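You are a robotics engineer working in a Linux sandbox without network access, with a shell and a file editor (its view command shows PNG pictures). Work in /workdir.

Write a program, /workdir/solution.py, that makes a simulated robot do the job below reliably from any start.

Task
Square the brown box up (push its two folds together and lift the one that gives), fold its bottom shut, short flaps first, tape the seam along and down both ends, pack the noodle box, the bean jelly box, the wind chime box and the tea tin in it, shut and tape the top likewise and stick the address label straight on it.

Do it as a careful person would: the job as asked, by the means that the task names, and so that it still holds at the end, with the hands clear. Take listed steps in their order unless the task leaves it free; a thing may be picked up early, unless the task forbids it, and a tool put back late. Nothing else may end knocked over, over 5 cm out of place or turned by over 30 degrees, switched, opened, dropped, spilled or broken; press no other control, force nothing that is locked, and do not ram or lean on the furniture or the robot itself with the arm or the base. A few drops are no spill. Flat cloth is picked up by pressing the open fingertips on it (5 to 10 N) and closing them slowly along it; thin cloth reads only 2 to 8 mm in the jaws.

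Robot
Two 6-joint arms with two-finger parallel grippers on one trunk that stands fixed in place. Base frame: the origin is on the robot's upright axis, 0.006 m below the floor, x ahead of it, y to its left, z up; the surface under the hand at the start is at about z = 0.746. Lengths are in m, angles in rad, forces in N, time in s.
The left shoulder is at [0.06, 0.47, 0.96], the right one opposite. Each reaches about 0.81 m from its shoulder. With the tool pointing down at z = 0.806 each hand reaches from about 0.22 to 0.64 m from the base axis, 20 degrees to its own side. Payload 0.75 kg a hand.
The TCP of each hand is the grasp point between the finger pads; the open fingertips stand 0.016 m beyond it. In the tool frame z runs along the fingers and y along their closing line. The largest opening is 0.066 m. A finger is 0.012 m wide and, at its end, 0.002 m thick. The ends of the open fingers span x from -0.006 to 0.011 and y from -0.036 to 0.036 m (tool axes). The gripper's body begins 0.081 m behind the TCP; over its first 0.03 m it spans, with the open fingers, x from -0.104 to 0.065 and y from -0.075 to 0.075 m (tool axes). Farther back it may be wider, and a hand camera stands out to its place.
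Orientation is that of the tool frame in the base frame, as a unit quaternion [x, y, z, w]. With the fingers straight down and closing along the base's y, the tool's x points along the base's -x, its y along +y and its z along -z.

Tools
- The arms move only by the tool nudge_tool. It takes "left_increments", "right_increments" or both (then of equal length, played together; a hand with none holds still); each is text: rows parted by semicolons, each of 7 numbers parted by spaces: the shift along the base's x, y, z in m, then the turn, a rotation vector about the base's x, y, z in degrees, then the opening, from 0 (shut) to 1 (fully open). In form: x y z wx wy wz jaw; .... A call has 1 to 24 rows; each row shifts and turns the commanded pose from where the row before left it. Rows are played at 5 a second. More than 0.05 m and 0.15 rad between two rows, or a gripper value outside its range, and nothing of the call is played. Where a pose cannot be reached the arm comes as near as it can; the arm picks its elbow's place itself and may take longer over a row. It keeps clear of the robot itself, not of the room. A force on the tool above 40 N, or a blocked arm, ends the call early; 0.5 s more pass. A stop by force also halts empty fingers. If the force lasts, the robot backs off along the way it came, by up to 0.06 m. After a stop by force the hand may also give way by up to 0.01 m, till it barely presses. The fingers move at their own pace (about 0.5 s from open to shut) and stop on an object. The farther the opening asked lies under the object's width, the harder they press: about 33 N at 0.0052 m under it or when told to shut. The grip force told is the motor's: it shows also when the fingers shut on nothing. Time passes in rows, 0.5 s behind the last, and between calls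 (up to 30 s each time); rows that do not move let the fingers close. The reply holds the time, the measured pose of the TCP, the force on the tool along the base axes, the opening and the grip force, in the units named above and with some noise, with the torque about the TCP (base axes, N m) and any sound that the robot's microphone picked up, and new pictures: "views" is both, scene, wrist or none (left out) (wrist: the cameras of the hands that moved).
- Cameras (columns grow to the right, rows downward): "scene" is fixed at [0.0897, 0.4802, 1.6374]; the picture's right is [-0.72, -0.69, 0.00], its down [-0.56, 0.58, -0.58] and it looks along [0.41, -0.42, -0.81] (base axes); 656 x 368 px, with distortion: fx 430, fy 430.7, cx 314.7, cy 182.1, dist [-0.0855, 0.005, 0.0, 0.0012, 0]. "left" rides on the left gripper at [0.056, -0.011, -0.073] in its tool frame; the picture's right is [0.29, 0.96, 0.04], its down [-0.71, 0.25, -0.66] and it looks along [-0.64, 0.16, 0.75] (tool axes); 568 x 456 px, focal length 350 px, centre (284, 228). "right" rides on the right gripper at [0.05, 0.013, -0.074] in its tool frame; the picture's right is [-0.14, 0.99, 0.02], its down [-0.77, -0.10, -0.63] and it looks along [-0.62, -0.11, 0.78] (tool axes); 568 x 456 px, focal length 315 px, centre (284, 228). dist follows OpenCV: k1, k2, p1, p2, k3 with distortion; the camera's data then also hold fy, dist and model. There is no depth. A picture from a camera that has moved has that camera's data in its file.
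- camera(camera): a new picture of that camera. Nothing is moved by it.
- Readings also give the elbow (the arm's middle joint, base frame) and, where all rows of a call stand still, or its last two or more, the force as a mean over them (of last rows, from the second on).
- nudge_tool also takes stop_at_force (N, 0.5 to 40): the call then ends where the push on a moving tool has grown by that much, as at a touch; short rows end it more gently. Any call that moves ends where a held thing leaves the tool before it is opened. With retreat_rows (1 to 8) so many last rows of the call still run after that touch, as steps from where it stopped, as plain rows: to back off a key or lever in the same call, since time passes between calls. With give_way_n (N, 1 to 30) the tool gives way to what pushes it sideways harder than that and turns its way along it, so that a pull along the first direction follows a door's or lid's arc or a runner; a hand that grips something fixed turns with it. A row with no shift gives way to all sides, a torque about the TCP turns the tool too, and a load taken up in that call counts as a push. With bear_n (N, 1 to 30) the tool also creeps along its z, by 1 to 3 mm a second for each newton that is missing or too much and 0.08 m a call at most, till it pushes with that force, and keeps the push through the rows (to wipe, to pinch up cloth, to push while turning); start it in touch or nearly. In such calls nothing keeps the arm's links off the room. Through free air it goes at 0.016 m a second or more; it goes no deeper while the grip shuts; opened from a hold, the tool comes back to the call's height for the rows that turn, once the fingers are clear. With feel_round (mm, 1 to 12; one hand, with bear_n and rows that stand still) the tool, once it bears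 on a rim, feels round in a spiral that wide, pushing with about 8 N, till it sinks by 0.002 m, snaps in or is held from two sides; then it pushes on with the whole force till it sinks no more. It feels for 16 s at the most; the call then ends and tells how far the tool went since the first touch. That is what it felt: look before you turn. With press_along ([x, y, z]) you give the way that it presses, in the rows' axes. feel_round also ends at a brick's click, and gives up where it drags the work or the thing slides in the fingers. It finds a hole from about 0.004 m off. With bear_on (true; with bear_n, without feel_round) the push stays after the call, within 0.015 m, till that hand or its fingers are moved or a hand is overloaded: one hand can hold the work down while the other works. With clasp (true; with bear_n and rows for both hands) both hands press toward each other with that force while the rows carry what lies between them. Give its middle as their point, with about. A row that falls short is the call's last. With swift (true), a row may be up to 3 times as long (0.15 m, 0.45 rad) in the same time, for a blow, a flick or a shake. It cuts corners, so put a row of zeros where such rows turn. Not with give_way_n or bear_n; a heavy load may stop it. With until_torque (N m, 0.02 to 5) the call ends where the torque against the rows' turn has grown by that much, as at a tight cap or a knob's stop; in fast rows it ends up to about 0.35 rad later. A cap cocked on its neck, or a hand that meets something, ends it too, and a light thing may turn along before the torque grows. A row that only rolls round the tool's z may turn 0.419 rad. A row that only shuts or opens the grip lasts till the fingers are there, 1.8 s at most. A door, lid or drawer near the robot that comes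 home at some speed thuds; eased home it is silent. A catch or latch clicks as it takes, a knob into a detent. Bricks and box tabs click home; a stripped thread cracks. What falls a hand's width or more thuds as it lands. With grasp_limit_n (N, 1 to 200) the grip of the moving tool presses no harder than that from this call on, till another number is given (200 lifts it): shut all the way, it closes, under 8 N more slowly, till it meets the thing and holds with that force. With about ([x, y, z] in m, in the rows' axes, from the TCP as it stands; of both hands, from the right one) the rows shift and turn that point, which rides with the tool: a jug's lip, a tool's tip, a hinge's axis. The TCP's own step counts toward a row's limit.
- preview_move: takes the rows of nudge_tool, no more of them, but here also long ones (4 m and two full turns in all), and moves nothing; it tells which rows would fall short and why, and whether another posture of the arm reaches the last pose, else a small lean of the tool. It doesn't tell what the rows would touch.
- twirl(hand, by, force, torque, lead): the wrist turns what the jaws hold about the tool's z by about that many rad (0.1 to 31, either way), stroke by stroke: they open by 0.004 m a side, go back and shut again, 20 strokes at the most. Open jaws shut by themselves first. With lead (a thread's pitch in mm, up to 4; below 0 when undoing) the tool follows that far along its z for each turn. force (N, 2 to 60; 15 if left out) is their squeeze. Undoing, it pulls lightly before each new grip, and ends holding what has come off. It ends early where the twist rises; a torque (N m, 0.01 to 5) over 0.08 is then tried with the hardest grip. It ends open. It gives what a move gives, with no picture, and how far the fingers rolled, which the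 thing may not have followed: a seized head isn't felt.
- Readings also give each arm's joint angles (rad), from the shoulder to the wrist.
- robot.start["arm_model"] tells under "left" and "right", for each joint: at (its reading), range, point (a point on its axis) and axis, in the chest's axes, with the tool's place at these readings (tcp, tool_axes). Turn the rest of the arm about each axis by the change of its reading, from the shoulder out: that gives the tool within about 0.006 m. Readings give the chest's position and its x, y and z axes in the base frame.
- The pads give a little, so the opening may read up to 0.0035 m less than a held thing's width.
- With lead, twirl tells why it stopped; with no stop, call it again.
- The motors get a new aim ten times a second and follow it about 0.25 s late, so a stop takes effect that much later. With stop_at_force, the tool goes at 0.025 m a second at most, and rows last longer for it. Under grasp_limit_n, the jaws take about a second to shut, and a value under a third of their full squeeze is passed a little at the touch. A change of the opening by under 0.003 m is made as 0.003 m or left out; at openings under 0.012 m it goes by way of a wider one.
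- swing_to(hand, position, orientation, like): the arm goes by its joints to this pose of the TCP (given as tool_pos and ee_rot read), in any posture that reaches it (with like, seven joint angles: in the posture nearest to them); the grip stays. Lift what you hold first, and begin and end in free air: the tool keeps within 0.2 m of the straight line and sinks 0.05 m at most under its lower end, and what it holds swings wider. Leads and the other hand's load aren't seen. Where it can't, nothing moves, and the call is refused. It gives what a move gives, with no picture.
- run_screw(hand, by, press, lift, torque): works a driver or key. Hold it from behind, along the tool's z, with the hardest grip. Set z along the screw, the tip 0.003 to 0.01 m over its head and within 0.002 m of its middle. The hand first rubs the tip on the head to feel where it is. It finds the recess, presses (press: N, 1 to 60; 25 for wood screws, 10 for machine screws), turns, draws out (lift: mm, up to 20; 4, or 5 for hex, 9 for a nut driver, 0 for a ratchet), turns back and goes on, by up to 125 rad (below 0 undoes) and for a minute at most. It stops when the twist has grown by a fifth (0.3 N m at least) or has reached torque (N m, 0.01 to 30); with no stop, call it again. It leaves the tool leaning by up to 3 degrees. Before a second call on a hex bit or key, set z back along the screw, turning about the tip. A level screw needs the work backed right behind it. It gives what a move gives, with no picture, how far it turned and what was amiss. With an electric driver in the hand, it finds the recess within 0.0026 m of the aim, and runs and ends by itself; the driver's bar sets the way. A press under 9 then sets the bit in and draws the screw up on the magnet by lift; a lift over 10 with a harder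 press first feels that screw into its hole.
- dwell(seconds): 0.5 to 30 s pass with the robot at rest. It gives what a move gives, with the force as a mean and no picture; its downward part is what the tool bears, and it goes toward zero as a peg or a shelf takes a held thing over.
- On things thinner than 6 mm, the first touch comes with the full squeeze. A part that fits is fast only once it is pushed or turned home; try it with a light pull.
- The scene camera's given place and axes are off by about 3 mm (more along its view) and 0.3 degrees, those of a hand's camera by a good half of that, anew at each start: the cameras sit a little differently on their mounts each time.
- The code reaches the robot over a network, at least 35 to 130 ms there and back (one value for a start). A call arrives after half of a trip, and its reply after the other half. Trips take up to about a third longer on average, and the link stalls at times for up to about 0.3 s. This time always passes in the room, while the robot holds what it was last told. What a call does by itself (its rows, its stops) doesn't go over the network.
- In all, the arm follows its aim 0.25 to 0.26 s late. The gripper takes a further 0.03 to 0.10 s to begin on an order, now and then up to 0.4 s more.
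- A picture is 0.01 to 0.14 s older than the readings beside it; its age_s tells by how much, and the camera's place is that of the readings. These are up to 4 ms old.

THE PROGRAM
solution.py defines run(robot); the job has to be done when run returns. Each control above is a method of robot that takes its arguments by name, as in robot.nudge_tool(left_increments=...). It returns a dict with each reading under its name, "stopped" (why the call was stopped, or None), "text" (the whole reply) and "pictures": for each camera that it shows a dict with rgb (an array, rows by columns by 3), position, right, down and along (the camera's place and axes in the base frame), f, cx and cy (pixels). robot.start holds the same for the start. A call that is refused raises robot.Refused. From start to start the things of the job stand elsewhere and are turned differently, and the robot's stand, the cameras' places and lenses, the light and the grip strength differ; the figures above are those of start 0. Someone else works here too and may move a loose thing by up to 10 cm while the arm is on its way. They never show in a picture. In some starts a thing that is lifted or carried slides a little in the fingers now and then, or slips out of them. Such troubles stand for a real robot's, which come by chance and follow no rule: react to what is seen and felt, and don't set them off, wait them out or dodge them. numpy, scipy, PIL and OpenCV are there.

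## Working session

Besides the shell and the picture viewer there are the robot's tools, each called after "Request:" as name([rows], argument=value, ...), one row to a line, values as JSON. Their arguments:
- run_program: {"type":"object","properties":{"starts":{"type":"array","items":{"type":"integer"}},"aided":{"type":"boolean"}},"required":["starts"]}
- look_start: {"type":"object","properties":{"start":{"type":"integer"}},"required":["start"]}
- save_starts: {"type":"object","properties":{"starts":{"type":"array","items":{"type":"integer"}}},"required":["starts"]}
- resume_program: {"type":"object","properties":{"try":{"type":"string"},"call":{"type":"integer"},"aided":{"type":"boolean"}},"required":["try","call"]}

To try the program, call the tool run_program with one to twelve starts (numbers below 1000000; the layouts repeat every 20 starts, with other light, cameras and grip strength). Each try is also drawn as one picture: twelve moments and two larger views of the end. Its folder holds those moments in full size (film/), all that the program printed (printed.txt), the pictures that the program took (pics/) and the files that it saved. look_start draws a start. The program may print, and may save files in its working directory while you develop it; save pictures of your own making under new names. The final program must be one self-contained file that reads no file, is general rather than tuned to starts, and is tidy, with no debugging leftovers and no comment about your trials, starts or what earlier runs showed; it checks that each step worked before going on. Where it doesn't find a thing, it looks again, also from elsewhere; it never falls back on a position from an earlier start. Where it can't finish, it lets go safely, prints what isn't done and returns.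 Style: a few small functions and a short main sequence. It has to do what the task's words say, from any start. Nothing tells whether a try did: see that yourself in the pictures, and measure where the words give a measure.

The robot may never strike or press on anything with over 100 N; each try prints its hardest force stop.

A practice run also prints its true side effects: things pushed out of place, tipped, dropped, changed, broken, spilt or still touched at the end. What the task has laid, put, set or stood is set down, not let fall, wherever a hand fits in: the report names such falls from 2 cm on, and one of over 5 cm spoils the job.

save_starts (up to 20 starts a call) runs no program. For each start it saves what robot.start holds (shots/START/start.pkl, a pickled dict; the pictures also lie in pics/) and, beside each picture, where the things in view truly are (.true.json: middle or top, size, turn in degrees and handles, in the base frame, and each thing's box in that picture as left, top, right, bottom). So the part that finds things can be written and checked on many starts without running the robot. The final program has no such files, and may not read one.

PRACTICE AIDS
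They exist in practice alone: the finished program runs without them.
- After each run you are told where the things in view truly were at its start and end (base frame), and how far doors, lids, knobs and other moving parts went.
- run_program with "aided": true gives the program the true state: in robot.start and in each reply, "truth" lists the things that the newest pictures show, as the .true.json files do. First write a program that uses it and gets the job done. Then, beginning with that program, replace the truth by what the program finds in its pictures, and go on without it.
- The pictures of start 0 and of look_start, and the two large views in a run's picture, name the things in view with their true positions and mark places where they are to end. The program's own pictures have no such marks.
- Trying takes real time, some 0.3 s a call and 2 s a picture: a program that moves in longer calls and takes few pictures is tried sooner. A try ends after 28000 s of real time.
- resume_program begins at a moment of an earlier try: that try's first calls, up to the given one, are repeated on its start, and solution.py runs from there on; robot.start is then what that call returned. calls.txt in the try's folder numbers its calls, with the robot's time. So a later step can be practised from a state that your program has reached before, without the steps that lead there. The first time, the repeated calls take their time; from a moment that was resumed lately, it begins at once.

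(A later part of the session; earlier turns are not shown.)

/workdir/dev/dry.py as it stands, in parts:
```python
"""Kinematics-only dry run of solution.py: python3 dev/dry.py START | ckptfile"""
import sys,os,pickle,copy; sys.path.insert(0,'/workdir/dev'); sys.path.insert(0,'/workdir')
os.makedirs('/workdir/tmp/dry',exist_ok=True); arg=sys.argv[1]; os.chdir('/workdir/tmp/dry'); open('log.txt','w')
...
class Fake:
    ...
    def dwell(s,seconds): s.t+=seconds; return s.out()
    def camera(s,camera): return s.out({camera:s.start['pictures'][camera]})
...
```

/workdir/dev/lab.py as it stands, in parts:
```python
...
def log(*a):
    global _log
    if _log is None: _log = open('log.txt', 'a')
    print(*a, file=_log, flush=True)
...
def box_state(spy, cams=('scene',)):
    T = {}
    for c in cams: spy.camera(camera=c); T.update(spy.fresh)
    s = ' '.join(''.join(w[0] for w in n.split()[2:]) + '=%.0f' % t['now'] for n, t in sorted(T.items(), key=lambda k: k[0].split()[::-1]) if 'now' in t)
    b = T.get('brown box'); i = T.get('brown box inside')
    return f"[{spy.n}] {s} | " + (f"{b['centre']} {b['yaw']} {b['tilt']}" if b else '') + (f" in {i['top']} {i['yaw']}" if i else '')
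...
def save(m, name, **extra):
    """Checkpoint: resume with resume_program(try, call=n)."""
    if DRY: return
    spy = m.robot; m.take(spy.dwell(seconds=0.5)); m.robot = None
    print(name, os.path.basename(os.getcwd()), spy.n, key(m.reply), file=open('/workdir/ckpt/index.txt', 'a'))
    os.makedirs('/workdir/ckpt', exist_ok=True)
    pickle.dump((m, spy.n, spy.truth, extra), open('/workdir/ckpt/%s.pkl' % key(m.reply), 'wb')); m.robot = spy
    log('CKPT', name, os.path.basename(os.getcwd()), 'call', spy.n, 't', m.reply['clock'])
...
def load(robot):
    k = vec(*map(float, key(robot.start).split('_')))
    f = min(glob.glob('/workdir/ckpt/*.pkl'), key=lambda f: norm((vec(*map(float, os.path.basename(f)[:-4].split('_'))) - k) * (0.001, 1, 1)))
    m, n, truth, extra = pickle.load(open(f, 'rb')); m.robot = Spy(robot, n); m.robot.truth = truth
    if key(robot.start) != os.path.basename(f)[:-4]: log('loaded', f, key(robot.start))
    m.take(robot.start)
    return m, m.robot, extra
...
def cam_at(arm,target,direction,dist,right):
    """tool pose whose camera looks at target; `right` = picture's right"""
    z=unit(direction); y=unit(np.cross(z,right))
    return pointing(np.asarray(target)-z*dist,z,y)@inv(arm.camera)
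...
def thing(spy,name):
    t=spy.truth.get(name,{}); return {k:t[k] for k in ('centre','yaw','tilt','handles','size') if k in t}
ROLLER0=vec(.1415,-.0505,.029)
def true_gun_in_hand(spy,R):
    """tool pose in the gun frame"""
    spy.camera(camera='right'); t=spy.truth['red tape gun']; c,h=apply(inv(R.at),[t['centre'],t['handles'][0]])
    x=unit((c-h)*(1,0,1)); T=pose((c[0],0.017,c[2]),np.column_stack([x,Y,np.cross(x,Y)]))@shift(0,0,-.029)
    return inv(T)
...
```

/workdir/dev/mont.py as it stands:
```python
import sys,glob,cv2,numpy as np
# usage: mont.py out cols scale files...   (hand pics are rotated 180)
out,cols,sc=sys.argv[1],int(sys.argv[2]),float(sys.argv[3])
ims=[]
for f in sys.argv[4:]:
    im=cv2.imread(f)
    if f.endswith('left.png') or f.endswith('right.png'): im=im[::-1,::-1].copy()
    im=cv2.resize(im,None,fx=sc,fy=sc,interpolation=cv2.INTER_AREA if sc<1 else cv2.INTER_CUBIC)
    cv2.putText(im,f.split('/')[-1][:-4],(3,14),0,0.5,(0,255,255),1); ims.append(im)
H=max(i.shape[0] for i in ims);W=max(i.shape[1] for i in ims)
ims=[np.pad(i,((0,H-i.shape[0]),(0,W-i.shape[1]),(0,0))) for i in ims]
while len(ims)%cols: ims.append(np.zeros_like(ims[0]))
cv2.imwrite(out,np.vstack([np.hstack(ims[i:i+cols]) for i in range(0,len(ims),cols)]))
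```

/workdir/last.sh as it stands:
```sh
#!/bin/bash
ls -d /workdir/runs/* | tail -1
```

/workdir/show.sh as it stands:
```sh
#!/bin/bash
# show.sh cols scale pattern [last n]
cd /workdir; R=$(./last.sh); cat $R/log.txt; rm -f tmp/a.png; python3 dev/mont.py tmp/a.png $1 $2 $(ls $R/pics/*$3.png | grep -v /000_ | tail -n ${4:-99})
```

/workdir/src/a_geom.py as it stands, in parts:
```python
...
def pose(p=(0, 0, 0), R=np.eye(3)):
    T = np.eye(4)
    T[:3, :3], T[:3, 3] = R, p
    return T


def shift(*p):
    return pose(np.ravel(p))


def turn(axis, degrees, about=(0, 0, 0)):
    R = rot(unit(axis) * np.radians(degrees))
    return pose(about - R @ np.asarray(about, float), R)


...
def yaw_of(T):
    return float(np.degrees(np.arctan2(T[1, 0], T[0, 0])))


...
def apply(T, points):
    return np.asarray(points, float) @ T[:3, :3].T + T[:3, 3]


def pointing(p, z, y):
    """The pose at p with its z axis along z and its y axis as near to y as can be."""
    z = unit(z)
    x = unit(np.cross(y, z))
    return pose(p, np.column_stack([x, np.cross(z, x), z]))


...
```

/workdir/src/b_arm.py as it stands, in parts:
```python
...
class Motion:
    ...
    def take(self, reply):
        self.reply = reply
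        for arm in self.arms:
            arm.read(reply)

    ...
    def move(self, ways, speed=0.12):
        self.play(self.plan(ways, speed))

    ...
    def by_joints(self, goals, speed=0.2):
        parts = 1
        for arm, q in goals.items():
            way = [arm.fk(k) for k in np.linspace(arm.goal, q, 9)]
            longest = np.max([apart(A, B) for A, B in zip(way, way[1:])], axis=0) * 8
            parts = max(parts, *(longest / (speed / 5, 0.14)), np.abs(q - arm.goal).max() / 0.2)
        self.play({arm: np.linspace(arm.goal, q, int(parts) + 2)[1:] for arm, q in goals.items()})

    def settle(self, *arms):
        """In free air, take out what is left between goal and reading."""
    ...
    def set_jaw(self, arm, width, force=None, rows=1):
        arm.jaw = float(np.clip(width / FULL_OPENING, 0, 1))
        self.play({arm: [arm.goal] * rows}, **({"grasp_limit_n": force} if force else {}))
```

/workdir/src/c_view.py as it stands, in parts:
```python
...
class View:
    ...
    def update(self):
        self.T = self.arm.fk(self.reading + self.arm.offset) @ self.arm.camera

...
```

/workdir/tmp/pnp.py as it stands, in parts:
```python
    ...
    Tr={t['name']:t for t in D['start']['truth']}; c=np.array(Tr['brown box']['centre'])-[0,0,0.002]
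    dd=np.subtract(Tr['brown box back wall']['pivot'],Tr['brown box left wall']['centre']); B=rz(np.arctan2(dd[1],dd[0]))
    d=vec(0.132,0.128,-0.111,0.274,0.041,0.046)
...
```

```bash
cd /workdir && cat > solution.py <<'EOF'
import sys; sys.path.insert(0,'/workdir/dev')
from lab import *
@guard
def run(robot):
    m,spy,e=load(robot); L,R=m.arms; G=e['G']
    m.by_joints({L:L.ik(cam_at(L,(0.42,-0.1,0.80),(0.1,-1,-0.3),0.28,X),L.goal)})
    GRIP=e['GRIP']=pointing((-0.037,-0.017,0.021),-Z,Y)@inv(TIP); H=G@GRIP
    m.set_jaw(R,.04); m.go(R,shift(0,0,.06)@H); m.settle(R); m.go(R,H,speed=.05);m.set_jaw(R,0,200,3)
    m.go(R,shift(0,0,.03)@H,speed=.03)
    ROLLER=ROLLER0
    def gun(x,z,phi): return pointing((x,-0.10,0.7455+0.012+z),-Y,X)@turn(Z,-phi)@shift(-ROLLER)@GRIP
    def rep(s):
        spy.camera(camera='left'); t=thing(spy,'red tape gun')
        if t: log(s,spy.n,m.reply['clock'],'in G:',(apply(GRIP@inv(R.at),[t['centre'],t['handles'][0]]).ravel()*1000).round(),'roller',apply(R.at@inv(GRIP),ROLLER),R.force,thing(spy,'brown box back wall').get('centre'),[n for n in spy.fresh if 'tape' in n])
    m.by_joints({R:R.ik(shift(0,0,.2)@G@turn(X,60)@GRIP,R.goal)},.1)
    m.by_joints({R:R.ik(gun(.5,.15,-20),R.goal)},.15); m.go(R,gun(.5,.02,-20)); rep('above')
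    save(m,'gun2',**e)
    m.go(R,gun(.5,-.004,-20),speed=.05); rep('press')
    m.go(R,gun(.45,-.004,-20),speed=.04); rep('5')
    m.go(R,gun(.40,-.004,-20),speed=.04); rep('10')
    save(m,'taped',**e)
    m.go(R,gun(.37,.03,-20),speed=.04); rep('lift')
    m.go(R,gun(.37,.04,20),speed=.04); rep('20')
    m.go(R,gun(.37,.05,50),speed=.04); rep('50')
    m.go(R,gun(.34,.05,55),speed=.04); rep('pull')
    m.go(R,gun(.30,.05,55),speed=.04); rep('pull')
EOF
python3 dev/dry.py above
```

```text
dry ok t=38
```

Request:
resume_program(try="014_start7", call=49, aided=true)

```text
start 7: the program ran to its end; ended at 96 s after 29 calls; force stops 0; side effects: gift gun is still touched; picture: runs/023_start7/film.png
truly, at the start (base frame, m): brown box middle [0.408, 0.0, 0.734], turned -92.0 degrees; noodle box middle [0.359, 0.19, 0.747], turned -71.0 degrees; brown box inside top [0.363, 0.002, 0.815], turned -92.0 degrees; bean jelly box middle [0.491, 0.348, 0.746], turned 104.0 degrees; wind chime box middle [0.297, 0.438, 0.758], turned -158.0 degrees; tea tin middle [0.269, -0.338, 0.766], turned -99.0 degrees; address label middle [0.567, 0.223, 0.807], turned -92.0 degrees; brown box back wall middle [0.401, -0.16, 0.743], turned to 178.0 degrees (shut 90.0, open 0.0); brown box back top flap middle [0.493, -0.164, 0.743], turned to 0.0 degrees (shut 90.0, open 0.0); brown box back bottom flap middle [0.31, -0.156, 0.743], turned to 0.0 degrees (shut 90.0, open 0.0); brown box left wall middle [0.409, 0.035, 0.74], turned to 2.0 degrees (shut 90.0, open 0.0); brown box front top flap middle [0.499, -0.004, 0.734], turned to 0.0 degrees (shut 90.0, open 0.0); brown box front bottom flap middle [0.317, 0.003, 0.734], turned to 0.0 degrees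 (shut 90.0, open 0.0); brown box left top flap middle [0.497, 0.031, 0.74], turned to 0.0 degrees (shut 90.0, open 0.0); brown box left bottom flap middle [0.322, 0.038, 0.74], turned to 0.0 degrees (shut 90.0, open 0.0); red tape gun middle [0.432, -0.417, 0.761], turned -4.0 degrees
truly, at the end (base frame, m): noodle box middle [0.359, 0.19, 0.747], turned -71.0 degrees; brown box inside top [0.363, 0.002, 0.815], turned -92.0 degrees; bean jelly box middle [0.491, 0.348, 0.746], turned 104.0 degrees; wind chime box middle [0.297, 0.438, 0.758], turned -158.0 degrees; tea tin middle [0.269, -0.338, 0.766], turned -99.0 degrees; address label middle [0.567, 0.223, 0.807], turned -92.0 degrees; red tape gun middle [0.438, -0.101, 0.835], turned -180.0 degrees; brown box left wall middle [0.409, 0.035, 0.74], turned to 2.0 degrees (shut 90.0, open 0.0); brown box left bottom flap middle [0.322, 0.038, 0.74], turned to 0.0 degrees (shut 90.0, open 0.0); brown box back top flap middle [0.492, -0.164, 0.743], turned to 0.5 degrees (shut 90.0, open 0.0); brown box back wall middle [0.401, -0.16, 0.743], turned to 178.0 degrees (shut 90.0, open 0.0); brown box left top flap middle [0.497, 0.031, 0.74], turned to 0.0 degrees (shut 90.0, open 0.0); brown box front bottom flap middle [0.317, 0.003, 0.734], turned to 0.0 degrees (shut 90.0, open 0.0); brown box front top flap middle [0.499, -0.004, 0.734], turned to 0.0 degrees (shut 90.0, open 0.0); brown box back bottom flap middle [0.31, -0.156, 0.743], turned to 0.0 degrees (shut 90.0, open 0.0); label feeder middle [0.593, 0.222, 0.769], turned -92.0 degrees
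truly, parts that move: brown box back wall turns from 90 (shut) to 0 (open) degrees: 178 at the start, 178 to 178 on the way, 178 at the end; brown box back top flap turns from 90 (shut) to 0 (open) degrees: 0 at the start, 0 to 0.5 on the way, 0.5 at the end; brown box back bottom flap turns from 90 (shut) to 0 (open) degrees: 0 at the start, 0 to 0 on the way, 0 at the end; brown box left wall turns from 90 (shut) to 0 (open) degrees: 2 at the start, 2 to 2 on the way, 2 at the end; brown box front top flap turns from 90 (shut) to 0 (open) degrees: 0 at the start, 0 to 0 on the way, 0 at the end; brown box front bottom flap turns from 90 (shut) to 0 (open) degrees: 0 at the start, 0 to 0 on the way, 0 at the end; brown box left top flap turns from 90 (shut) to 0 (open) degrees: 0 at the start, 0 to 0 on the way, 0 at the end; brown box left bottom flap turns from 90 (shut) to 0 (open) degrees: 0 at the start, 0 to 0 on the way, 0 at the end
```

```bash
cd /workdir && ./show.sh 3 0.8 left
```

```text
loaded /workdir/ckpt/54.5_1.7845_0.7988.pkl 54.5_1.7845_0.7984
above 60 75.2 in G: [  2.   1.  31. -92. -17.  31.] roller [ 0.496 -0.101  0.772] [1.7 0.4 0.8] [0.401, -0.16, 0.743] ['red tape gun']
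CKPT gun2 023_start7 call 61 t 76.5
press 63 77.7 in G: [  1.   1.  31. -93. -17.  30.] roller [ 0.499 -0.098  0.757] [-12.4  -4.7   6. ] [0.401, -0.16, 0.743] ['red tape gun']
5 65 79.9 in G: [  2.  -1.  30. -92. -19.  30.] roller [ 0.457 -0.099  0.759] [12.   4.  -6.6] [0.401, -0.16, 0.743] ['red tape gun']
10 67 82.1 in G: [  2.   0.  31. -92. -17.  30.] roller [ 0.405 -0.098  0.758] [10.1  3.8 -5.4] [0.401, -0.16, 0.743] ['red tape gun']
CKPT taped 023_start7 call 68 t 83.4
lift 70 85.2 in G: [  3.  -0.  31. -91. -19.  30.] roller [ 0.367 -0.103  0.779] [ 11.6   4.5 -14.7] [0.401, -0.16, 0.743] ['red tape gun']
20 72 89.2 in G: [  3.  -1.  30. -91. -18.  30.] roller [ 0.367 -0.101  0.795] [-12.5  -4.4   1.4] [0.401, -0.16, 0.743] ['red tape gun']
50 74 92.2 in G: [  6.   0.  30. -89. -18.  31.] roller [ 0.37  -0.101  0.803] [-15.5  -4.5   3.5] [0.401, -0.16, 0.743] ['red tape gun']
pull 76 93.8 in G: [  6.  -1.  30. -88. -18.  31.] roller [ 0.338 -0.101  0.798] [ 16.3   5.1 -16.4] [0.401, -0.16, 0.743] ['red tape gun']
pull 78 95.7 in G: [  6.  -1.  30. -88. -18.  31.] roller [ 0.298 -0.1    0.798] [ 13.2   4.9 -15.6] [0.401, -0.16, 0.743] ['red tape gun']
```

View /workdir/tmp/a.png

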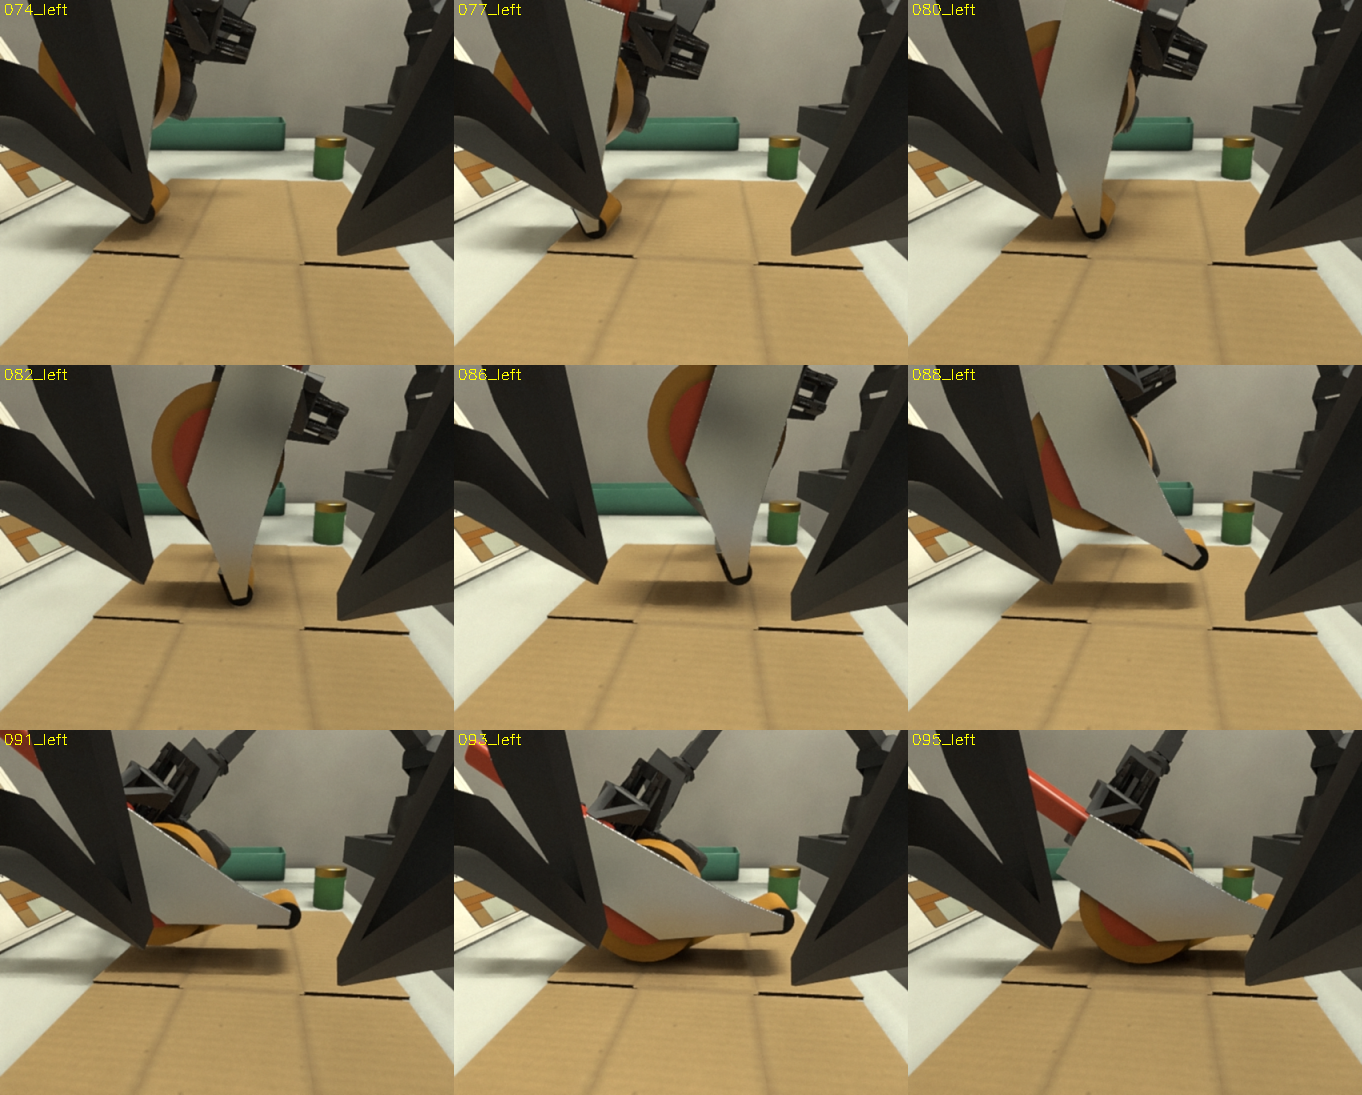

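```bash
cd /workdir && cat > solution.py <<'EOF'
import sys; sys.path.insert(0,'/workdir/dev')
from lab import *
@guard
def run(robot):
    m,spy,e=load(robot); L,R=m.arms; G=e['G']; GRIP=e['GRIP']
    ROLLER=ROLLER0
    def gun(x,z,phi): return pointing((x,-0.10,0.7455+0.012+z),-Y,X)@turn(Z,-phi)@shift(-ROLLER)@GRIP
    def rep(s):
        spy.camera(camera='left'); t=thing(spy,'red tape gun')
        if t: log(s,spy.n,m.reply['clock'],'in G:',(apply(GRIP@inv(R.at),[t['centre'],t['handles'][0]]).ravel()*1000).round(),'roller',apply(R.at@inv(GRIP),ROLLER),R.force,thing(spy,'brown box back wall').get('centre'),[n for n in spy.fresh if 'tape' in n])
    for phi,x0,x1 in ((-20,.44,.37),(-45,.44,.37),(-70,.44,.37),(5,.44,.37),(30,.44,.37),(-20,.37,.44)):
        m.go(R,gun(x0,.02,phi)); m.go(R,gun(x0,-.012,phi),speed=.05); m.take(spy.dwell(seconds=2))
        m.go(R,gun(x1,-.012,phi),speed=.03); log(R.force); m.go(R,gun(x1,.025,phi)); rep(phi)
EOF
python3 dev/dry.py gun2
```

```text
dry ok t=55
```

Request:
resume_program(try="023_start7", call=61, aided=true)

```text
start 7: the program ran to its end; ended at 138 s after 36 calls; force stops 0; side effects: gift gun is still touched; picture: runs/024_start7/film.png
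truly, at the start (base frame, m): brown box middle [0.408, 0.0, 0.734], turned -92.0 degrees; noodle box middle [0.359, 0.19, 0.747], turned -71.0 degrees; brown box inside top [0.363, 0.002, 0.815], turned -92.0 degrees; bean jelly box middle [0.491, 0.348, 0.746], turned 104.0 degrees; wind chime box middle [0.297, 0.438, 0.758], turned -158.0 degrees; tea tin middle [0.269, -0.338, 0.766], turned -99.0 degrees; address label middle [0.567, 0.223, 0.807], turned -92.0 degrees; brown box back wall middle [0.401, -0.16, 0.743], turned to 178.0 degrees (shut 90.0, open 0.0); brown box back top flap middle [0.493, -0.164, 0.743], turned to 0.0 degrees (shut 90.0, open 0.0); brown box back bottom flap middle [0.31, -0.156, 0.743], turned to 0.0 degrees (shut 90.0, open 0.0); brown box left wall middle [0.409, 0.035, 0.74], turned to 2.0 degrees (shut 90.0, open 0.0); brown box front top flap middle [0.499, -0.004, 0.734], turned to 0.0 degrees (shut 90.0, open 0.0); brown box front bottom flap middle [0.317, 0.003, 0.734], turned to 0.0 degrees (shut 90.0, open 0.0); brown box left top flap middle [0.497, 0.031, 0.74], turned to 0.0 degrees (shut 90.0, open 0.0); brown box left bottom flap middle [0.322, 0.038, 0.74], turned to 0.0 degrees (shut 90.0, open 0.0); red tape gun middle [0.432, -0.417, 0.761], turned -4.0 degrees
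truly, at the end (base frame, m): noodle box middle [0.359, 0.19, 0.747], turned -71.0 degrees; brown box inside top [0.363, 0.002, 0.815], turned -92.0 degrees; bean jelly box middle [0.491, 0.348, 0.746], turned 104.0 degrees; wind chime box middle [0.297, 0.438, 0.758], turned -158.0 degrees; tea tin middle [0.269, -0.338, 0.766], turned -99.0 degrees; address label middle [0.567, 0.223, 0.807], turned -92.0 degrees; red tape gun middle [0.438, -0.102, 0.92], turned -9.0 degrees; brown box left wall middle [0.409, 0.035, 0.74], turned to 2.0 degrees (shut 90.0, open 0.0); brown box left bottom flap middle [0.322, 0.038, 0.74], turned to 0.0 degrees (shut 90.0, open 0.0); brown box left top flap middle [0.497, 0.031, 0.74], turned to 0.0 degrees (shut 90.0, open 0.0); brown box front bottom flap middle [0.317, 0.003, 0.734], turned to 0.0 degrees (shut 90.0, open 0.0); brown box front top flap middle [0.499, -0.004, 0.734], turned to 0.0 degrees (shut 90.0, open 0.0); brown box back wall middle [0.401, -0.16, 0.743], turned to 178.0 degrees (shut 90.0, open 0.0); brown box back top flap middle [0.492, -0.164, 0.743], turned to 0.0 degrees (shut 90.0, open 0.0); brown box back bottom flap middle [0.31, -0.156, 0.743], turned to 0.0 degrees (shut 90.0, open 0.0); label feeder middle [0.593, 0.222, 0.769], turned -92.0 degrees
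truly, parts that move: brown box back wall turns from 90 (shut) to 0 (open) degrees: 178 at the start, 178 to 178 on the way, 178 at the end; brown box back top flap turns from 90 (shut) to 0 (open) degrees: 0 at the start, 0 to 0 on the way, 0 at the end; brown box back bottom flap turns from 90 (shut) to 0 (open) degrees: 0 at the start, 0 to 0 on the way, 0 at the end; brown box left wall turns from 90 (shut) to 0 (open) degrees: 2 at the start, 2 to 2 on the way, 2 at the end; brown box front top flap turns from 90 (shut) to 0 (open) degrees: 0 at the start, 0 to 0 on the way, 0 at the end; brown box front bottom flap turns from 90 (shut) to 0 (open) degrees: 0 at the start, 0 to 0 on the way, 0 at the end; brown box left top flap turns from 90 (shut) to 0 (open) degrees: 0 at the start, 0 to 0 on the way, 0 at the end; brown box left bottom flap turns from 90 (shut) to 0 (open) degrees: 0 at the start, 0 to 0 on the way, 0 at the end
```

```bash
cd /workdir && ./show.sh 3 0.8 left
```

```text
loaded /workdir/ckpt/76.5_1.3294_1.3116.pkl 76.5_1.3298_1.3113
[10.6  5.1 -1.9]
-20 67 85.9 in G: [  2.  -1.  28. -91. -18.  32.] roller [ 0.368 -0.102  0.774] [ 10.8   5.  -14.7] [0.401, -0.16, 0.743] ['red tape gun']
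[ 7.9  3.7 -7. ]
-45 73 95.7 in G: [  2.   0.  29. -92. -18.  32.] roller [ 0.365 -0.102  0.773] [  7.    3.9 -16.9] [0.401, -0.16, 0.743] ['red tape gun']
[6.2 4.1 3.6]
-70 79 105.4 in G: [  2.   0.  28. -91. -18.  32.] roller [ 0.369 -0.103  0.776] [  4.4   3.1 -20.3] [0.401, -0.16, 0.743] ['red tape gun']
[11.5  5.4 -0.2]
5 85 116.7 in G: [  3.  -0.  29. -91. -17.  31.] roller [ 0.368 -0.101  0.774] [ 12.4   5.1 -13.1] [0.401, -0.16, 0.743] ['red tape gun']
[15.2  4.7 -4.5]
30 91 127.2 in G: [  3.  -1.  31. -92. -16.  30.] roller [ 0.368 -0.101  0.774] [ 14.1   4.7 -14.5] [0.401, -0.16, 0.743] ['red tape gun']
[-11.   -3.7  12.1]
-20 97 137.5 in G: [  2.  -0.  32. -91. -17.  28.] roller [ 0.435 -0.102  0.772] [  9.1   5.4 -13.9] [0.401, -0.16, 0.743] ['red tape gun']
```

View /workdir/tmp/a.png

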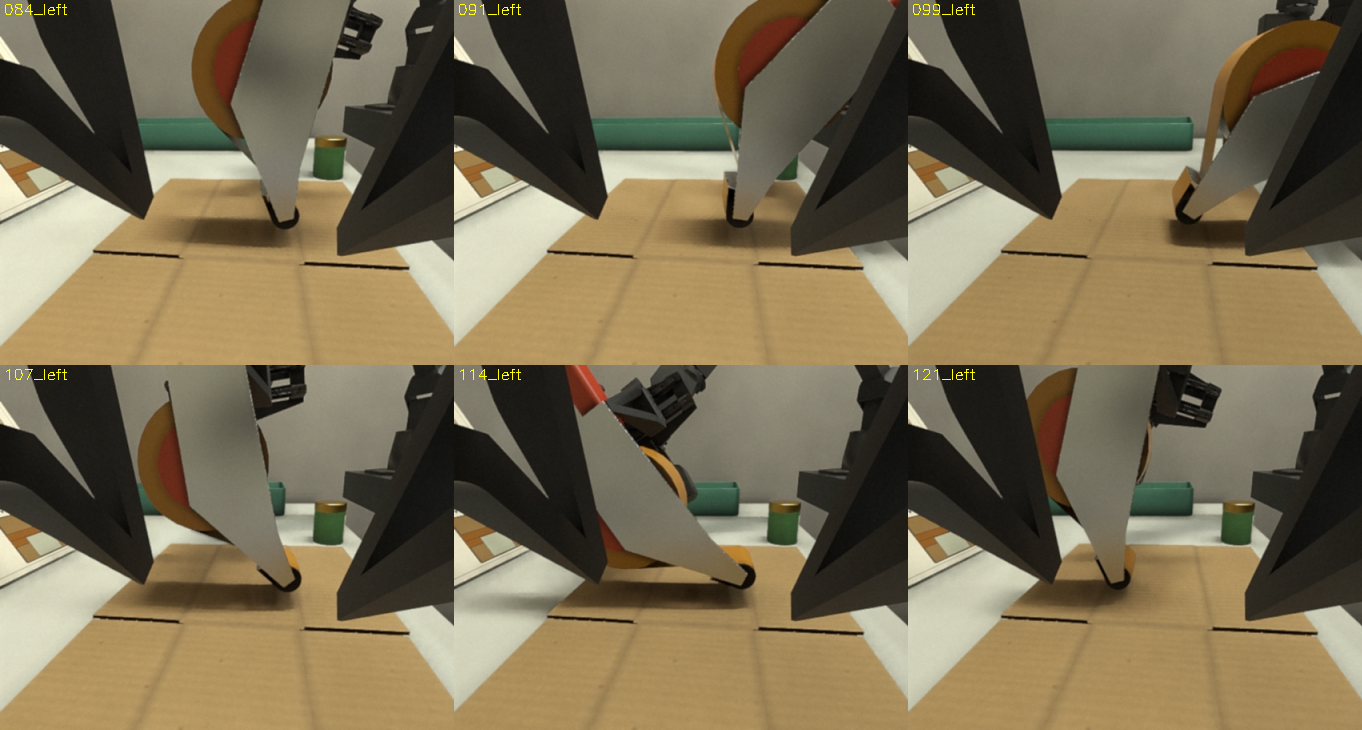

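```bash
cd /workdir && ls ckpt; echo "a135 012_start7 28 $(ls ckpt | grep ^26.4 | sed s/.pkl//)" >> ckpt/index.txt; echo "a60 012_start7 15 $(ls ckpt | grep ^18.9 | sed s/.pkl//)" >> ckpt/index.txt
cat > solution.py <<'EOF'
import sys; sys.path.insert(0,'/workdir/dev')
from lab import *
@guard
def run(robot):
    m,spy,e=load(robot); L,R=m.arms; B=e['B']
    CORNER=shift(-0.002,0,0.016)
    def hand(a,half,w,t,roll=0,yaw=0): return B@shift(0,0,w)@turn(Z,yaw)@turn(X,roll)@pointing((a.sign*half,0,0),(-a.sign*sin(t),0,-cos(t)),-a.sign*Y)@inv(CORNER)
    def both(*steps,speed=0.08): m.move({a:[hand(a,*s) for s in steps] for a in m.arms},speed)
    def half(a): return np.sqrt(0.23**2+0.16**2+2*0.23*0.16*cos(a))/2-.001
    m.take(spy.dwell(seconds=30)); log(box_state(spy))
    both((half(130),.225,85)); log(box_state(spy))
    both(*[(half(130),.225,85,r) for r in (-30,-60,-90)]); log(box_state(spy),L.goal,R.goal)
    both((half(130),.135,85,-90)); log(box_state(spy))
    save(m,'stand130',B=B)
    for a in (110,100,90,80,70,60):
        both((half(a),.134,85,-90),speed=.04); log(a,box_state(spy))
    for k in range(2): m.take(spy.dwell(seconds=10)); log(box_state(spy))
    save(m,'stand',B=B)
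    log([t for n,t in spy.fresh.items() if 'wall' in n or n=='brown box'])
EOF
python3 dev/dry.py a135 v
```

```text
111.3_1.3177_1.3707.pkl
118.8_1.2969_1.2247.pkl
18.9_1.3535_0.9682.pkl
19.3_1.3514_0.9685.pkl
26.3_1.3153_1.1302.pkl
26.4_1.3286_1.1209.pkl
27.4_1.3118_1.1535.pkl
54.5_1.7845_0.7988.pkl
76.5_1.3294_1.3116.pkl
77.5_1.3107_1.2039.pkl
80.5_1.7846_1.3472.pkl
83.4_1.3295_1.2004.pkl
96.1_1.2917_1.1848.pkl
index.txt
[30]  | 
[32]  | 
[34]  |  [ 0.586  0.652  1.672  1.897  1.242 -0.808] [ 0.244  0.461  2.066  1.733  1.458 -0.965]
[36]  | 
110 [38]  | 
100 [40]  | 
90 [42]  | 
80 [44]  | 
70 [46]  | 
60 [48]  | 
[50]  | 
[52]  | 
[]
 t=64
```

Request:
resume_program(try="012_start7", call=28, aided=true)

```text
start 7: the program ran to its end; ended at 97 s after 26 calls; force stops 0; side effects: gift box is still touched; picture: runs/025_start7/film.png
truly, at the start (base frame, m): brown box middle [0.408, 0.0, 0.734], turned -92.0 degrees; noodle box middle [0.359, 0.19, 0.747], turned -71.0 degrees; brown box inside top [0.363, 0.002, 0.815], turned -92.0 degrees; bean jelly box middle [0.491, 0.348, 0.746], turned 104.0 degrees; wind chime box middle [0.297, 0.438, 0.758], turned -158.0 degrees; tea tin middle [0.269, -0.338, 0.766], turned -99.0 degrees; address label middle [0.567, 0.223, 0.807], turned -92.0 degrees; brown box back wall middle [0.401, -0.16, 0.743], turned to 178.0 degrees (shut 90.0, open 0.0); brown box back top flap middle [0.493, -0.164, 0.743], turned to 0.0 degrees (shut 90.0, open 0.0); brown box back bottom flap middle [0.31, -0.156, 0.743], turned to 0.0 degrees (shut 90.0, open 0.0); brown box left wall middle [0.409, 0.035, 0.74], turned to 2.0 degrees (shut 90.0, open 0.0); brown box front top flap middle [0.499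, -0.004, 0.734], turned to 0.0 degrees (shut 90.0, open 0.0); brown box front bottom flap middle [0.317, 0.003, 0.734], turned to 0.0 degrees (shut 90.0, open 0.0); brown box left top flap middle [0.497, 0.031, 0.74], turned to 0.0 degrees (shut 90.0, open 0.0); brown box left bottom flap middle [0.322, 0.038, 0.74], turned to 0.0 degrees (shut 90.0, open 0.0); red tape gun middle [0.432, -0.417, 0.761], turned -4.0 degrees
truly, at the end (base frame, m): brown box middle [0.419, 0.002, 0.787], turned -94.0 degrees; noodle box middle [0.359, 0.19, 0.747], turned -71.0 degrees; brown box inside top [0.372, -0.033, 0.859], turned -94.0 degrees; bean jelly box middle [0.491, 0.348, 0.746], turned 104.0 degrees; wind chime box middle [0.297, 0.438, 0.758], turned -158.0 degrees; tea tin middle [0.269, -0.338, 0.766], turned -99.0 degrees; address label middle [0.567, 0.223, 0.807], turned -92.0 degrees; brown box left wall middle [0.421, 0.027, 0.868], turned to 45.4 degrees (shut 90.0, open 0.0); brown box left bottom flap middle [0.333, 0.032, 0.868], turned to 0.0 degrees (shut 90.0, open 0.0); brown box back wall middle [0.409, -0.152, 0.839], turned to 134.6 degrees (shut 90.0, open 0.0); brown box left top flap middle [0.508, 0.021, 0.868], turned to 0.0 degrees (shut 90.0, open 0.0); brown box right wall middle [0.407, -0.178, 0.758], turned to 45.4 degrees (shut 90.0, open 0.0); brown box back bottom flap middle [0.318, -0.146, 0.839], turned to 0.0 degrees (shut 90.0, open 0.0); brown box front bottom flap middle [0.328, 0.008, 0.787], turned to -0.0 degrees (shut 90.0, open 0.0); brown box back top flap middle [0.5, -0.158, 0.839], turned to 0.0 degrees (shut 90.0, open 0.0); brown box right bottom flap middle [0.32, -0.172, 0.758], turned to 0.6 degrees (shut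 90.0, open 0.0)
truly, parts that move: brown box back wall turns from 90 (shut) to 0 (open) degrees: 178 at the start, 45 to 178 on the way, 134.6 at the end; brown box back top flap turns from 90 (shut) to 0 (open) degrees: 0 at the start, 0 to 0 on the way, 0 at the end; brown box back bottom flap turns from 90 (shut) to 0 (open) degrees: 0 at the start, 0 to 0 on the way, 0 at the end; brown box left wall turns from 90 (shut) to 0 (open) degrees: 2 at the start, 2 to 135 on the way, 45.4 at the end; brown box front top flap turns from 90 (shut) to 0 (open) degrees: 0 at the start, 0 to 1.5 on the way, 1.2 at the end; brown box front bottom flap turns from 90 (shut) to 0 (open) degrees: 0 at the start, 0 to 0 on the way, -0 at the end; brown box left top flap turns from 90 (shut) to 0 (open) degrees: 0 at the start, 0 to 0 on the way, 0 at the end; brown box left bottom flap turns from 90 (shut) to 0 (open) degrees: 0 at the start, 0 to 0 on the way, 0 at the end
```

```bash
cd /workdir && ./show.sh 3 0.7 scene 11
```

```text
loaded /workdir/ckpt/26.4_1.3286_1.1209.pkl 26.4_1.3288_1.1206
[30] bbf=0 fbf=-0 lbf=0 rbf=0 ftf=0 ltf=0 rtf=-0 bw=45 lw=135 | [0.424, -0.082, 0.811] -93.0 43 in [0.377, -0.136, 0.871] -93.0
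[32] bbf=0 fbf=-0 lbf=0 btf=0 ftf=1 ltf=0 rtf=0 bw=72 lw=108 rw=108 | [0.412, -0.036, 0.844] -101.0 72
[34] bbf=0 fbf=-0 lbf=0 btf=0 ftf=1 ltf=0 bw=105 lw=75 rw=75 | [0.414, -0.024, 0.846] -93.0 75 in [0.365, -0.101, 0.867] -93.0 [ 0.586  0.652  1.672  1.897  1.242 -0.808] [ 0.244  0.461  2.066  1.733  1.458 -0.965]
[36] bbf=0 fbf=-0 lbf=0 btf=0 ftf=1 ltf=0 bw=136 lw=44 rw=44 | [0.418, -0.023, 0.814] -94.0 44 in [0.369, -0.077, 0.873] -94.0
CKPT stand130 025_start7 call 37 t 66.3
110 [39] bbf=0 fbf=-0 lbf=0 rbf=1 btf=0 ftf=1 ltf=0 bw=136 lw=44 | [0.418, -0.011, 0.801] -94.0 36 in [0.371, -0.055, 0.867] -94.0
100 [41] bbf=0 fbf=-0 lbf=0 rbf=1 btf=0 ftf=1 ltf=0 bw=135 lw=45 | [0.418, -0.007, 0.797] -94.0 33 in [0.371, -0.049, 0.865] -94.0
90 [43] bbf=0 fbf=-0 lbf=0 rbf=1 btf=0 ftf=1 ltf=0 bw=135 lw=45 | [0.419, -0.004, 0.793] -94.0 31 in [0.371, -0.044, 0.863] -94.0
80 [45] bbf=0 fbf=-0 lbf=0 rbf=1 btf=0 ftf=1 ltf=0 bw=135 lw=45 | [0.419, -0.002, 0.791] -94.0 30 in [0.372, -0.04, 0.862] -94.0
70 [47] bbf=0 fbf=-0 lbf=0 rbf=1 btf=0 ftf=1 ltf=0 bw=135 lw=45 | [0.419, 0.0, 0.789] -94.0 29 in [0.372, -0.036, 0.86] -94.0
60 [49] bbf=0 fbf=-0 lbf=0 rbf=1 btf=0 ftf=1 ltf=0 bw=135 lw=45 | [0.419, 0.002, 0.787] -94.0 28 in [0.372, -0.034, 0.859] -94.0
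[51] bbf=0 fbf=-0 lbf=0 rbf=1 btf=0 ftf=1 ltf=0 bw=135 lw=45 | [0.419, 0.002, 0.787] -94.0 28 in [0.372, -0.033, 0.859] -94.0
[53] bbf=0 fbf=-0 lbf=0 rbf=1 btf=0 ftf=1 ltf=0 bw=135 lw=45 | [0.419, 0.002, 0.787] -94.0 28 in [0.372, -0.033, 0.859] -94.0
CKPT stand 025_start7 call 54 t 96.5
[{'name': 'brown box', 'centre': [0.419, 0.002, 0.787], 'size': [0.23, 0.101, 0.004], 'yaw': -94.0, 'tilt': 28, 'foot_top_z': [0.732, 0.842]}, {'name': 'brown box left wall', 'centre': [0.421, 0.027, 0.868], 'moves': 'turns', 'axis': [-1.0, 0.06, 0.0], 'pivot': [0.416, -0.05, 0.891], 'now': 45.4, 'shut_open': [90.0, 0.0]}, {'name': 'brown box back wall', 'centre': [0.409, -0.152, 0.839], 'moves': 'turns', 'axis': [-1.0, 0.06, 0.0], 'pivot': [0.402, -0.253, 0.784], 'now': 134.6, 'shut_open': [90.0, 0.0]}]
```

View /workdir/tmp/a.png

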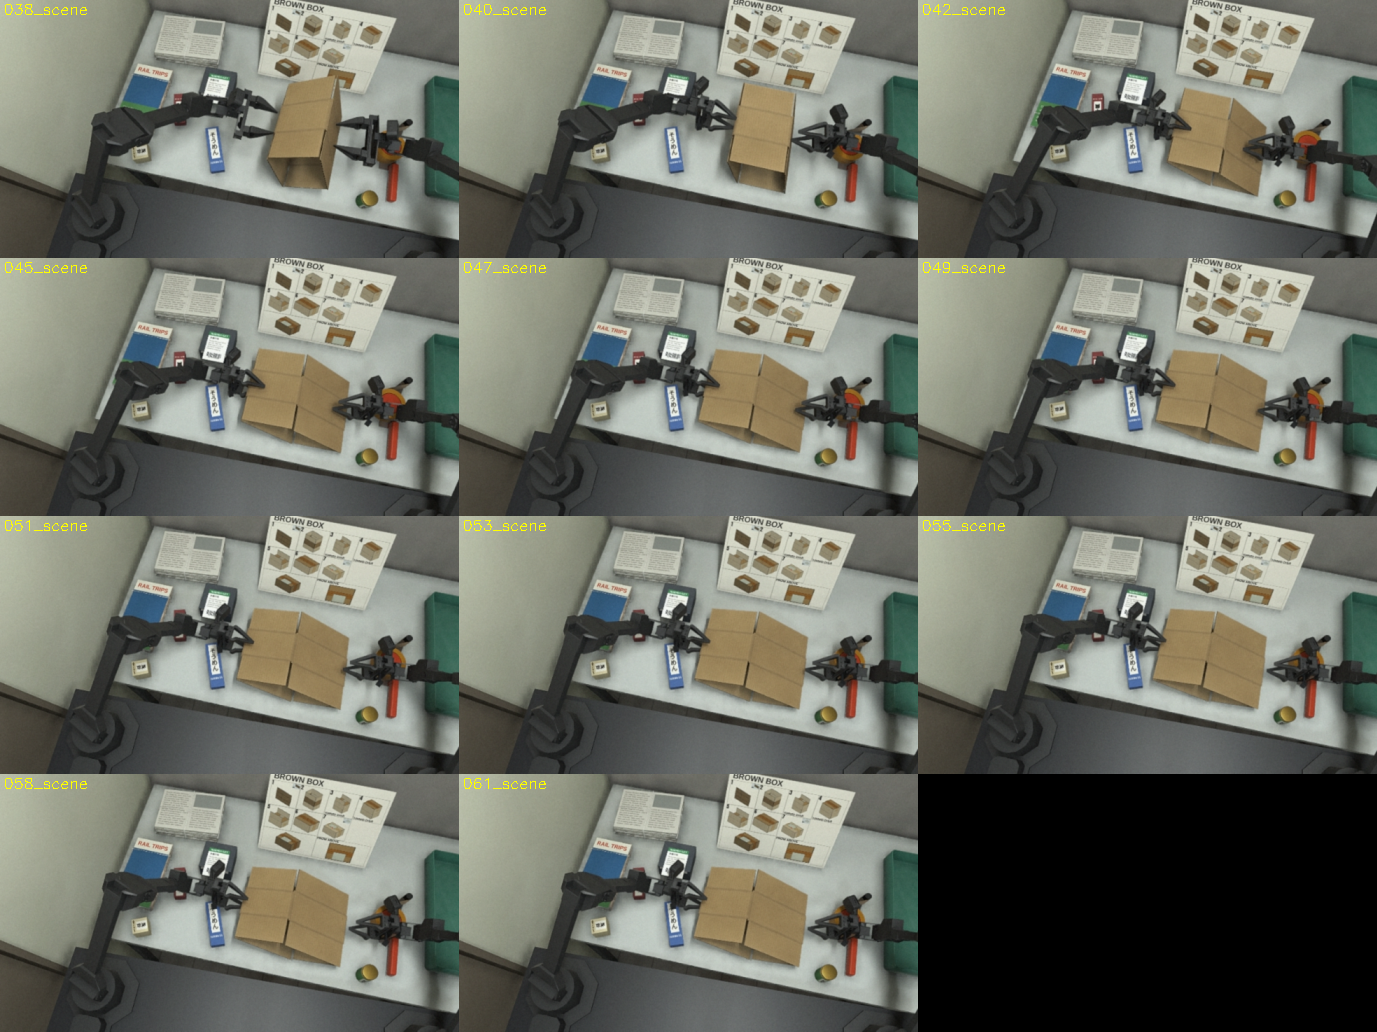

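```bash
cd /workdir
cat >> dev/lab.py <<'EOF'
def true_box(spy,cams=('scene',)):
    """frame: x left->right wall, y front->back, z toward the bottom flaps; returns T, a"""
    T={}
    for c in cams: spy.camera(camera=c); T.update(spy.fresh)
    walls={k:T['brown box %s wall'%k] for k in ('left','right','back') if 'brown box %s wall'%k in T}
    a=np.mean([180-w['now'] if k=='back' else w['now'] for k,w in walls.items()]) if walls else 90
    s=vec(cos(a),sin(a),0); n=vec(sin(a),-cos(a),0)
    mid={'front':-.08*s-.002*Y,'back':.08*s+.002*Y,'left':-.115*X-.002*n,'right':.115*X+.002*n}
    P=[(mid['front'],T['brown box']['centre'])] if 'brown box' in T else []
    P+=[(mid[k],w['centre']) for k,w in walls.items()]
    for k in mid:
        for e,sg in (('bottom',1),('top',-1)):
            f=T.get(f'brown box {k} {e} flap')
            if f: P.append((mid[k]+sg*Z*(.0505 if k in('front','back') else .0465),f['pivot']))
    A,Bm=np.array(P).transpose(1,0,2); Rm=Rotation.align_vectors(Bm-Bm.mean(0),A-A.mean(0))[0].as_matrix()
    return pose(Bm.mean(0)-Rm@A.mean(0),Rm),a
def ptxt(T): return f"{T[:3,3].round(3)} yaw {yaw_of(T):.1f} up {T[2,:3].round(2)}"
EOF
cat > solution.py <<'EOF'
import sys; sys.path.insert(0,'/workdir/dev')
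from lab import *
@guard
def run(robot):
    m,spy,e=load(robot); L,R=m.arms; B=e['B']
    CORNER=shift(-0.002,0,0.016)
    def hand(arm,a,tilt,t,foot):
        # foot: u of the corner on the table; tilt: of the front wall
        p=vec(foot,0,.005)+(vec(-cos(tilt),0,sin(tilt))*.23 if arm is L else vec(cos(a-tilt),0,sin(a-tilt))*.16)
        return B@pointing(p,(-arm.sign*sin(t),0,-cos(t)),-arm.sign*Y)@inv(CORNER)
    def sym(a):
        D=np.sqrt(0.23**2+0.16**2+2*0.23*0.16*cos(a)); tilt=np.degrees(np.arcsin(.16*sin(a)/D)); return tilt,.23*cos(tilt)-D/2
    m.take(spy.dwell(seconds=20))
    for a in (130,120,110,100,90,85,80,75,70,60):
        tilt,foot=sym(max(a,90)); k=np.interp(a,[85,125],[0,1])
        m.move({L:[hand(L,a,tilt*k,45+40*k,foot)],R:[hand(R,a,tilt*k,85,foot)]},.05); log(a,box_state(spy))
    m.move({L:[shift(0,.03,.05)@L.aim],R:[shift(0,-.03,.02)@R.aim]})
    for k in range(2): m.take(spy.dwell(seconds=10)); log(box_state(spy))
    if not DRY: T,a=true_box(spy); log(ptxt(T),a)
    save(m,'tube',B=B)
EOF
python3 dev/dry.py a135
```

```text
dry ok t=54
```

Request:
resume_program(try="012_start7", call=28, aided=true)

```text
start 7: the program ran to its end; ended at 86 s after 28 calls; force stops 0; side effects: none; picture: runs/026_start7/film.png
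truly, at the start (base frame, m): brown box middle [0.408, 0.0, 0.734], turned -92.0 degrees; noodle box middle [0.359, 0.19, 0.747], turned -71.0 degrees; brown box inside top [0.363, 0.002, 0.815], turned -92.0 degrees; bean jelly box middle [0.491, 0.348, 0.746], turned 104.0 degrees; wind chime box middle [0.297, 0.438, 0.758], turned -158.0 degrees; tea tin middle [0.269, -0.338, 0.766], turned -99.0 degrees; address label middle [0.567, 0.223, 0.807], turned -92.0 degrees; brown box back wall middle [0.401, -0.16, 0.743], turned to 178.0 degrees (shut 90.0, open 0.0); brown box back top flap middle [0.493, -0.164, 0.743], turned to 0.0 degrees (shut 90.0, open 0.0); brown box back bottom flap middle [0.31, -0.156, 0.743], turned to 0.0 degrees (shut 90.0, open 0.0); brown box left wall middle [0.409, 0.035, 0.74], turned to 2.0 degrees (shut 90.0, open 0.0); brown box front top flap middle [0.499, -0.004, 0.734], turned to 0.0 degrees (shut 90.0, open 0.0); brown box front bottom flap middle [0.317, 0.003, 0.734], turned to 0.0 degrees (shut 90.0, open 0.0); brown box left top flap middle [0.497, 0.031, 0.74], turned to 0.0 degrees (shut 90.0, open 0.0); brown box left bottom flap middle [0.322, 0.038, 0.74], turned to 0.0 degrees (shut 90.0, open 0.0); red tape gun middle [0.432, -0.417, 0.761], turned -4.0 degrees
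truly, at the end (base frame, m): brown box middle [0.418, -0.028, 0.734], turned -91.0 degrees; noodle box middle [0.36, 0.189, 0.747], turned -71.0 degrees; bean jelly box middle [0.491, 0.348, 0.746], turned 104.0 degrees; wind chime box middle [0.297, 0.438, 0.758], turned -158.0 degrees; tea tin middle [0.269, -0.338, 0.766], turned -99.0 degrees; address label middle [0.567, 0.223, 0.807], turned -92.0 degrees; brown box left wall middle [0.419, 0.093, 0.815], turned to 92.9 degrees (shut 90.0, open 0.0); brown box left bottom flap middle [0.332, 0.094, 0.815], turned to -0.0 degrees (shut 90.0, open 0.0); brown box left top flap middle [0.507, 0.092, 0.815], turned to -0.0 degrees (shut 90.0, open 0.0); brown box right wall middle [0.416, -0.141, 0.816], turned to 92.9 degrees (shut 90.0, open 0.0); brown box right bottom flap middle [0.329, -0.139, 0.815], turned to 0.5 degrees (shut 90.0, open 0.0); brown box right top flap middle [0.504, -0.142, 0.815], turned to 0.0 degrees (shut 90.0, open 0.0); brown box back wall middle [0.418, -0.02, 0.897], turned to 87.1 degrees (shut 90.0, open 0.0); label feeder middle [0.593, 0.222, 0.769], turned -92.0 degrees; brown box front bottom flap middle [0.326, -0.027, 0.734], turned to 0.0 degrees (shut 90.0, open 0.0); brown box front top flap middle [0.509, -0.029, 0.734], turned to 0.1 degrees (shut 90.0, open 0.0)
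truly, parts that move: brown box back wall turns from 90 (shut) to 0 (open) degrees: 178 at the start, 45 to 178 on the way, 87.1 at the end; brown box back top flap turns from 90 (shut) to 0 (open) degrees: 0 at the start, 0 to 0 on the way, 0 at the end; brown box back bottom flap turns from 90 (shut) to 0 (open) degrees: 0 at the start, 0 to 0.1 on the way, 0.1 at the end; brown box left wall turns from 90 (shut) to 0 (open) degrees: 2 at the start, 2 to 135 on the way, 92.9 at the end; brown box front top flap turns from 90 (shut) to 0 (open) degrees: 0 at the start, 0 to 0.2 on the way, 0.1 at the end; brown box front bottom flap turns from 90 (shut) to 0 (open) degrees: 0 at the start, 0 to 0 on the way, 0 at the end; brown box left top flap turns from 90 (shut) to 0 (open) degrees: 0 at the start, 0 to 0 on the way, -0 at the end; brown box left bottom flap turns from 90 (shut) to 0 (open) degrees: 0 at the start, 0 to 0 on the way, -0 at the end
```

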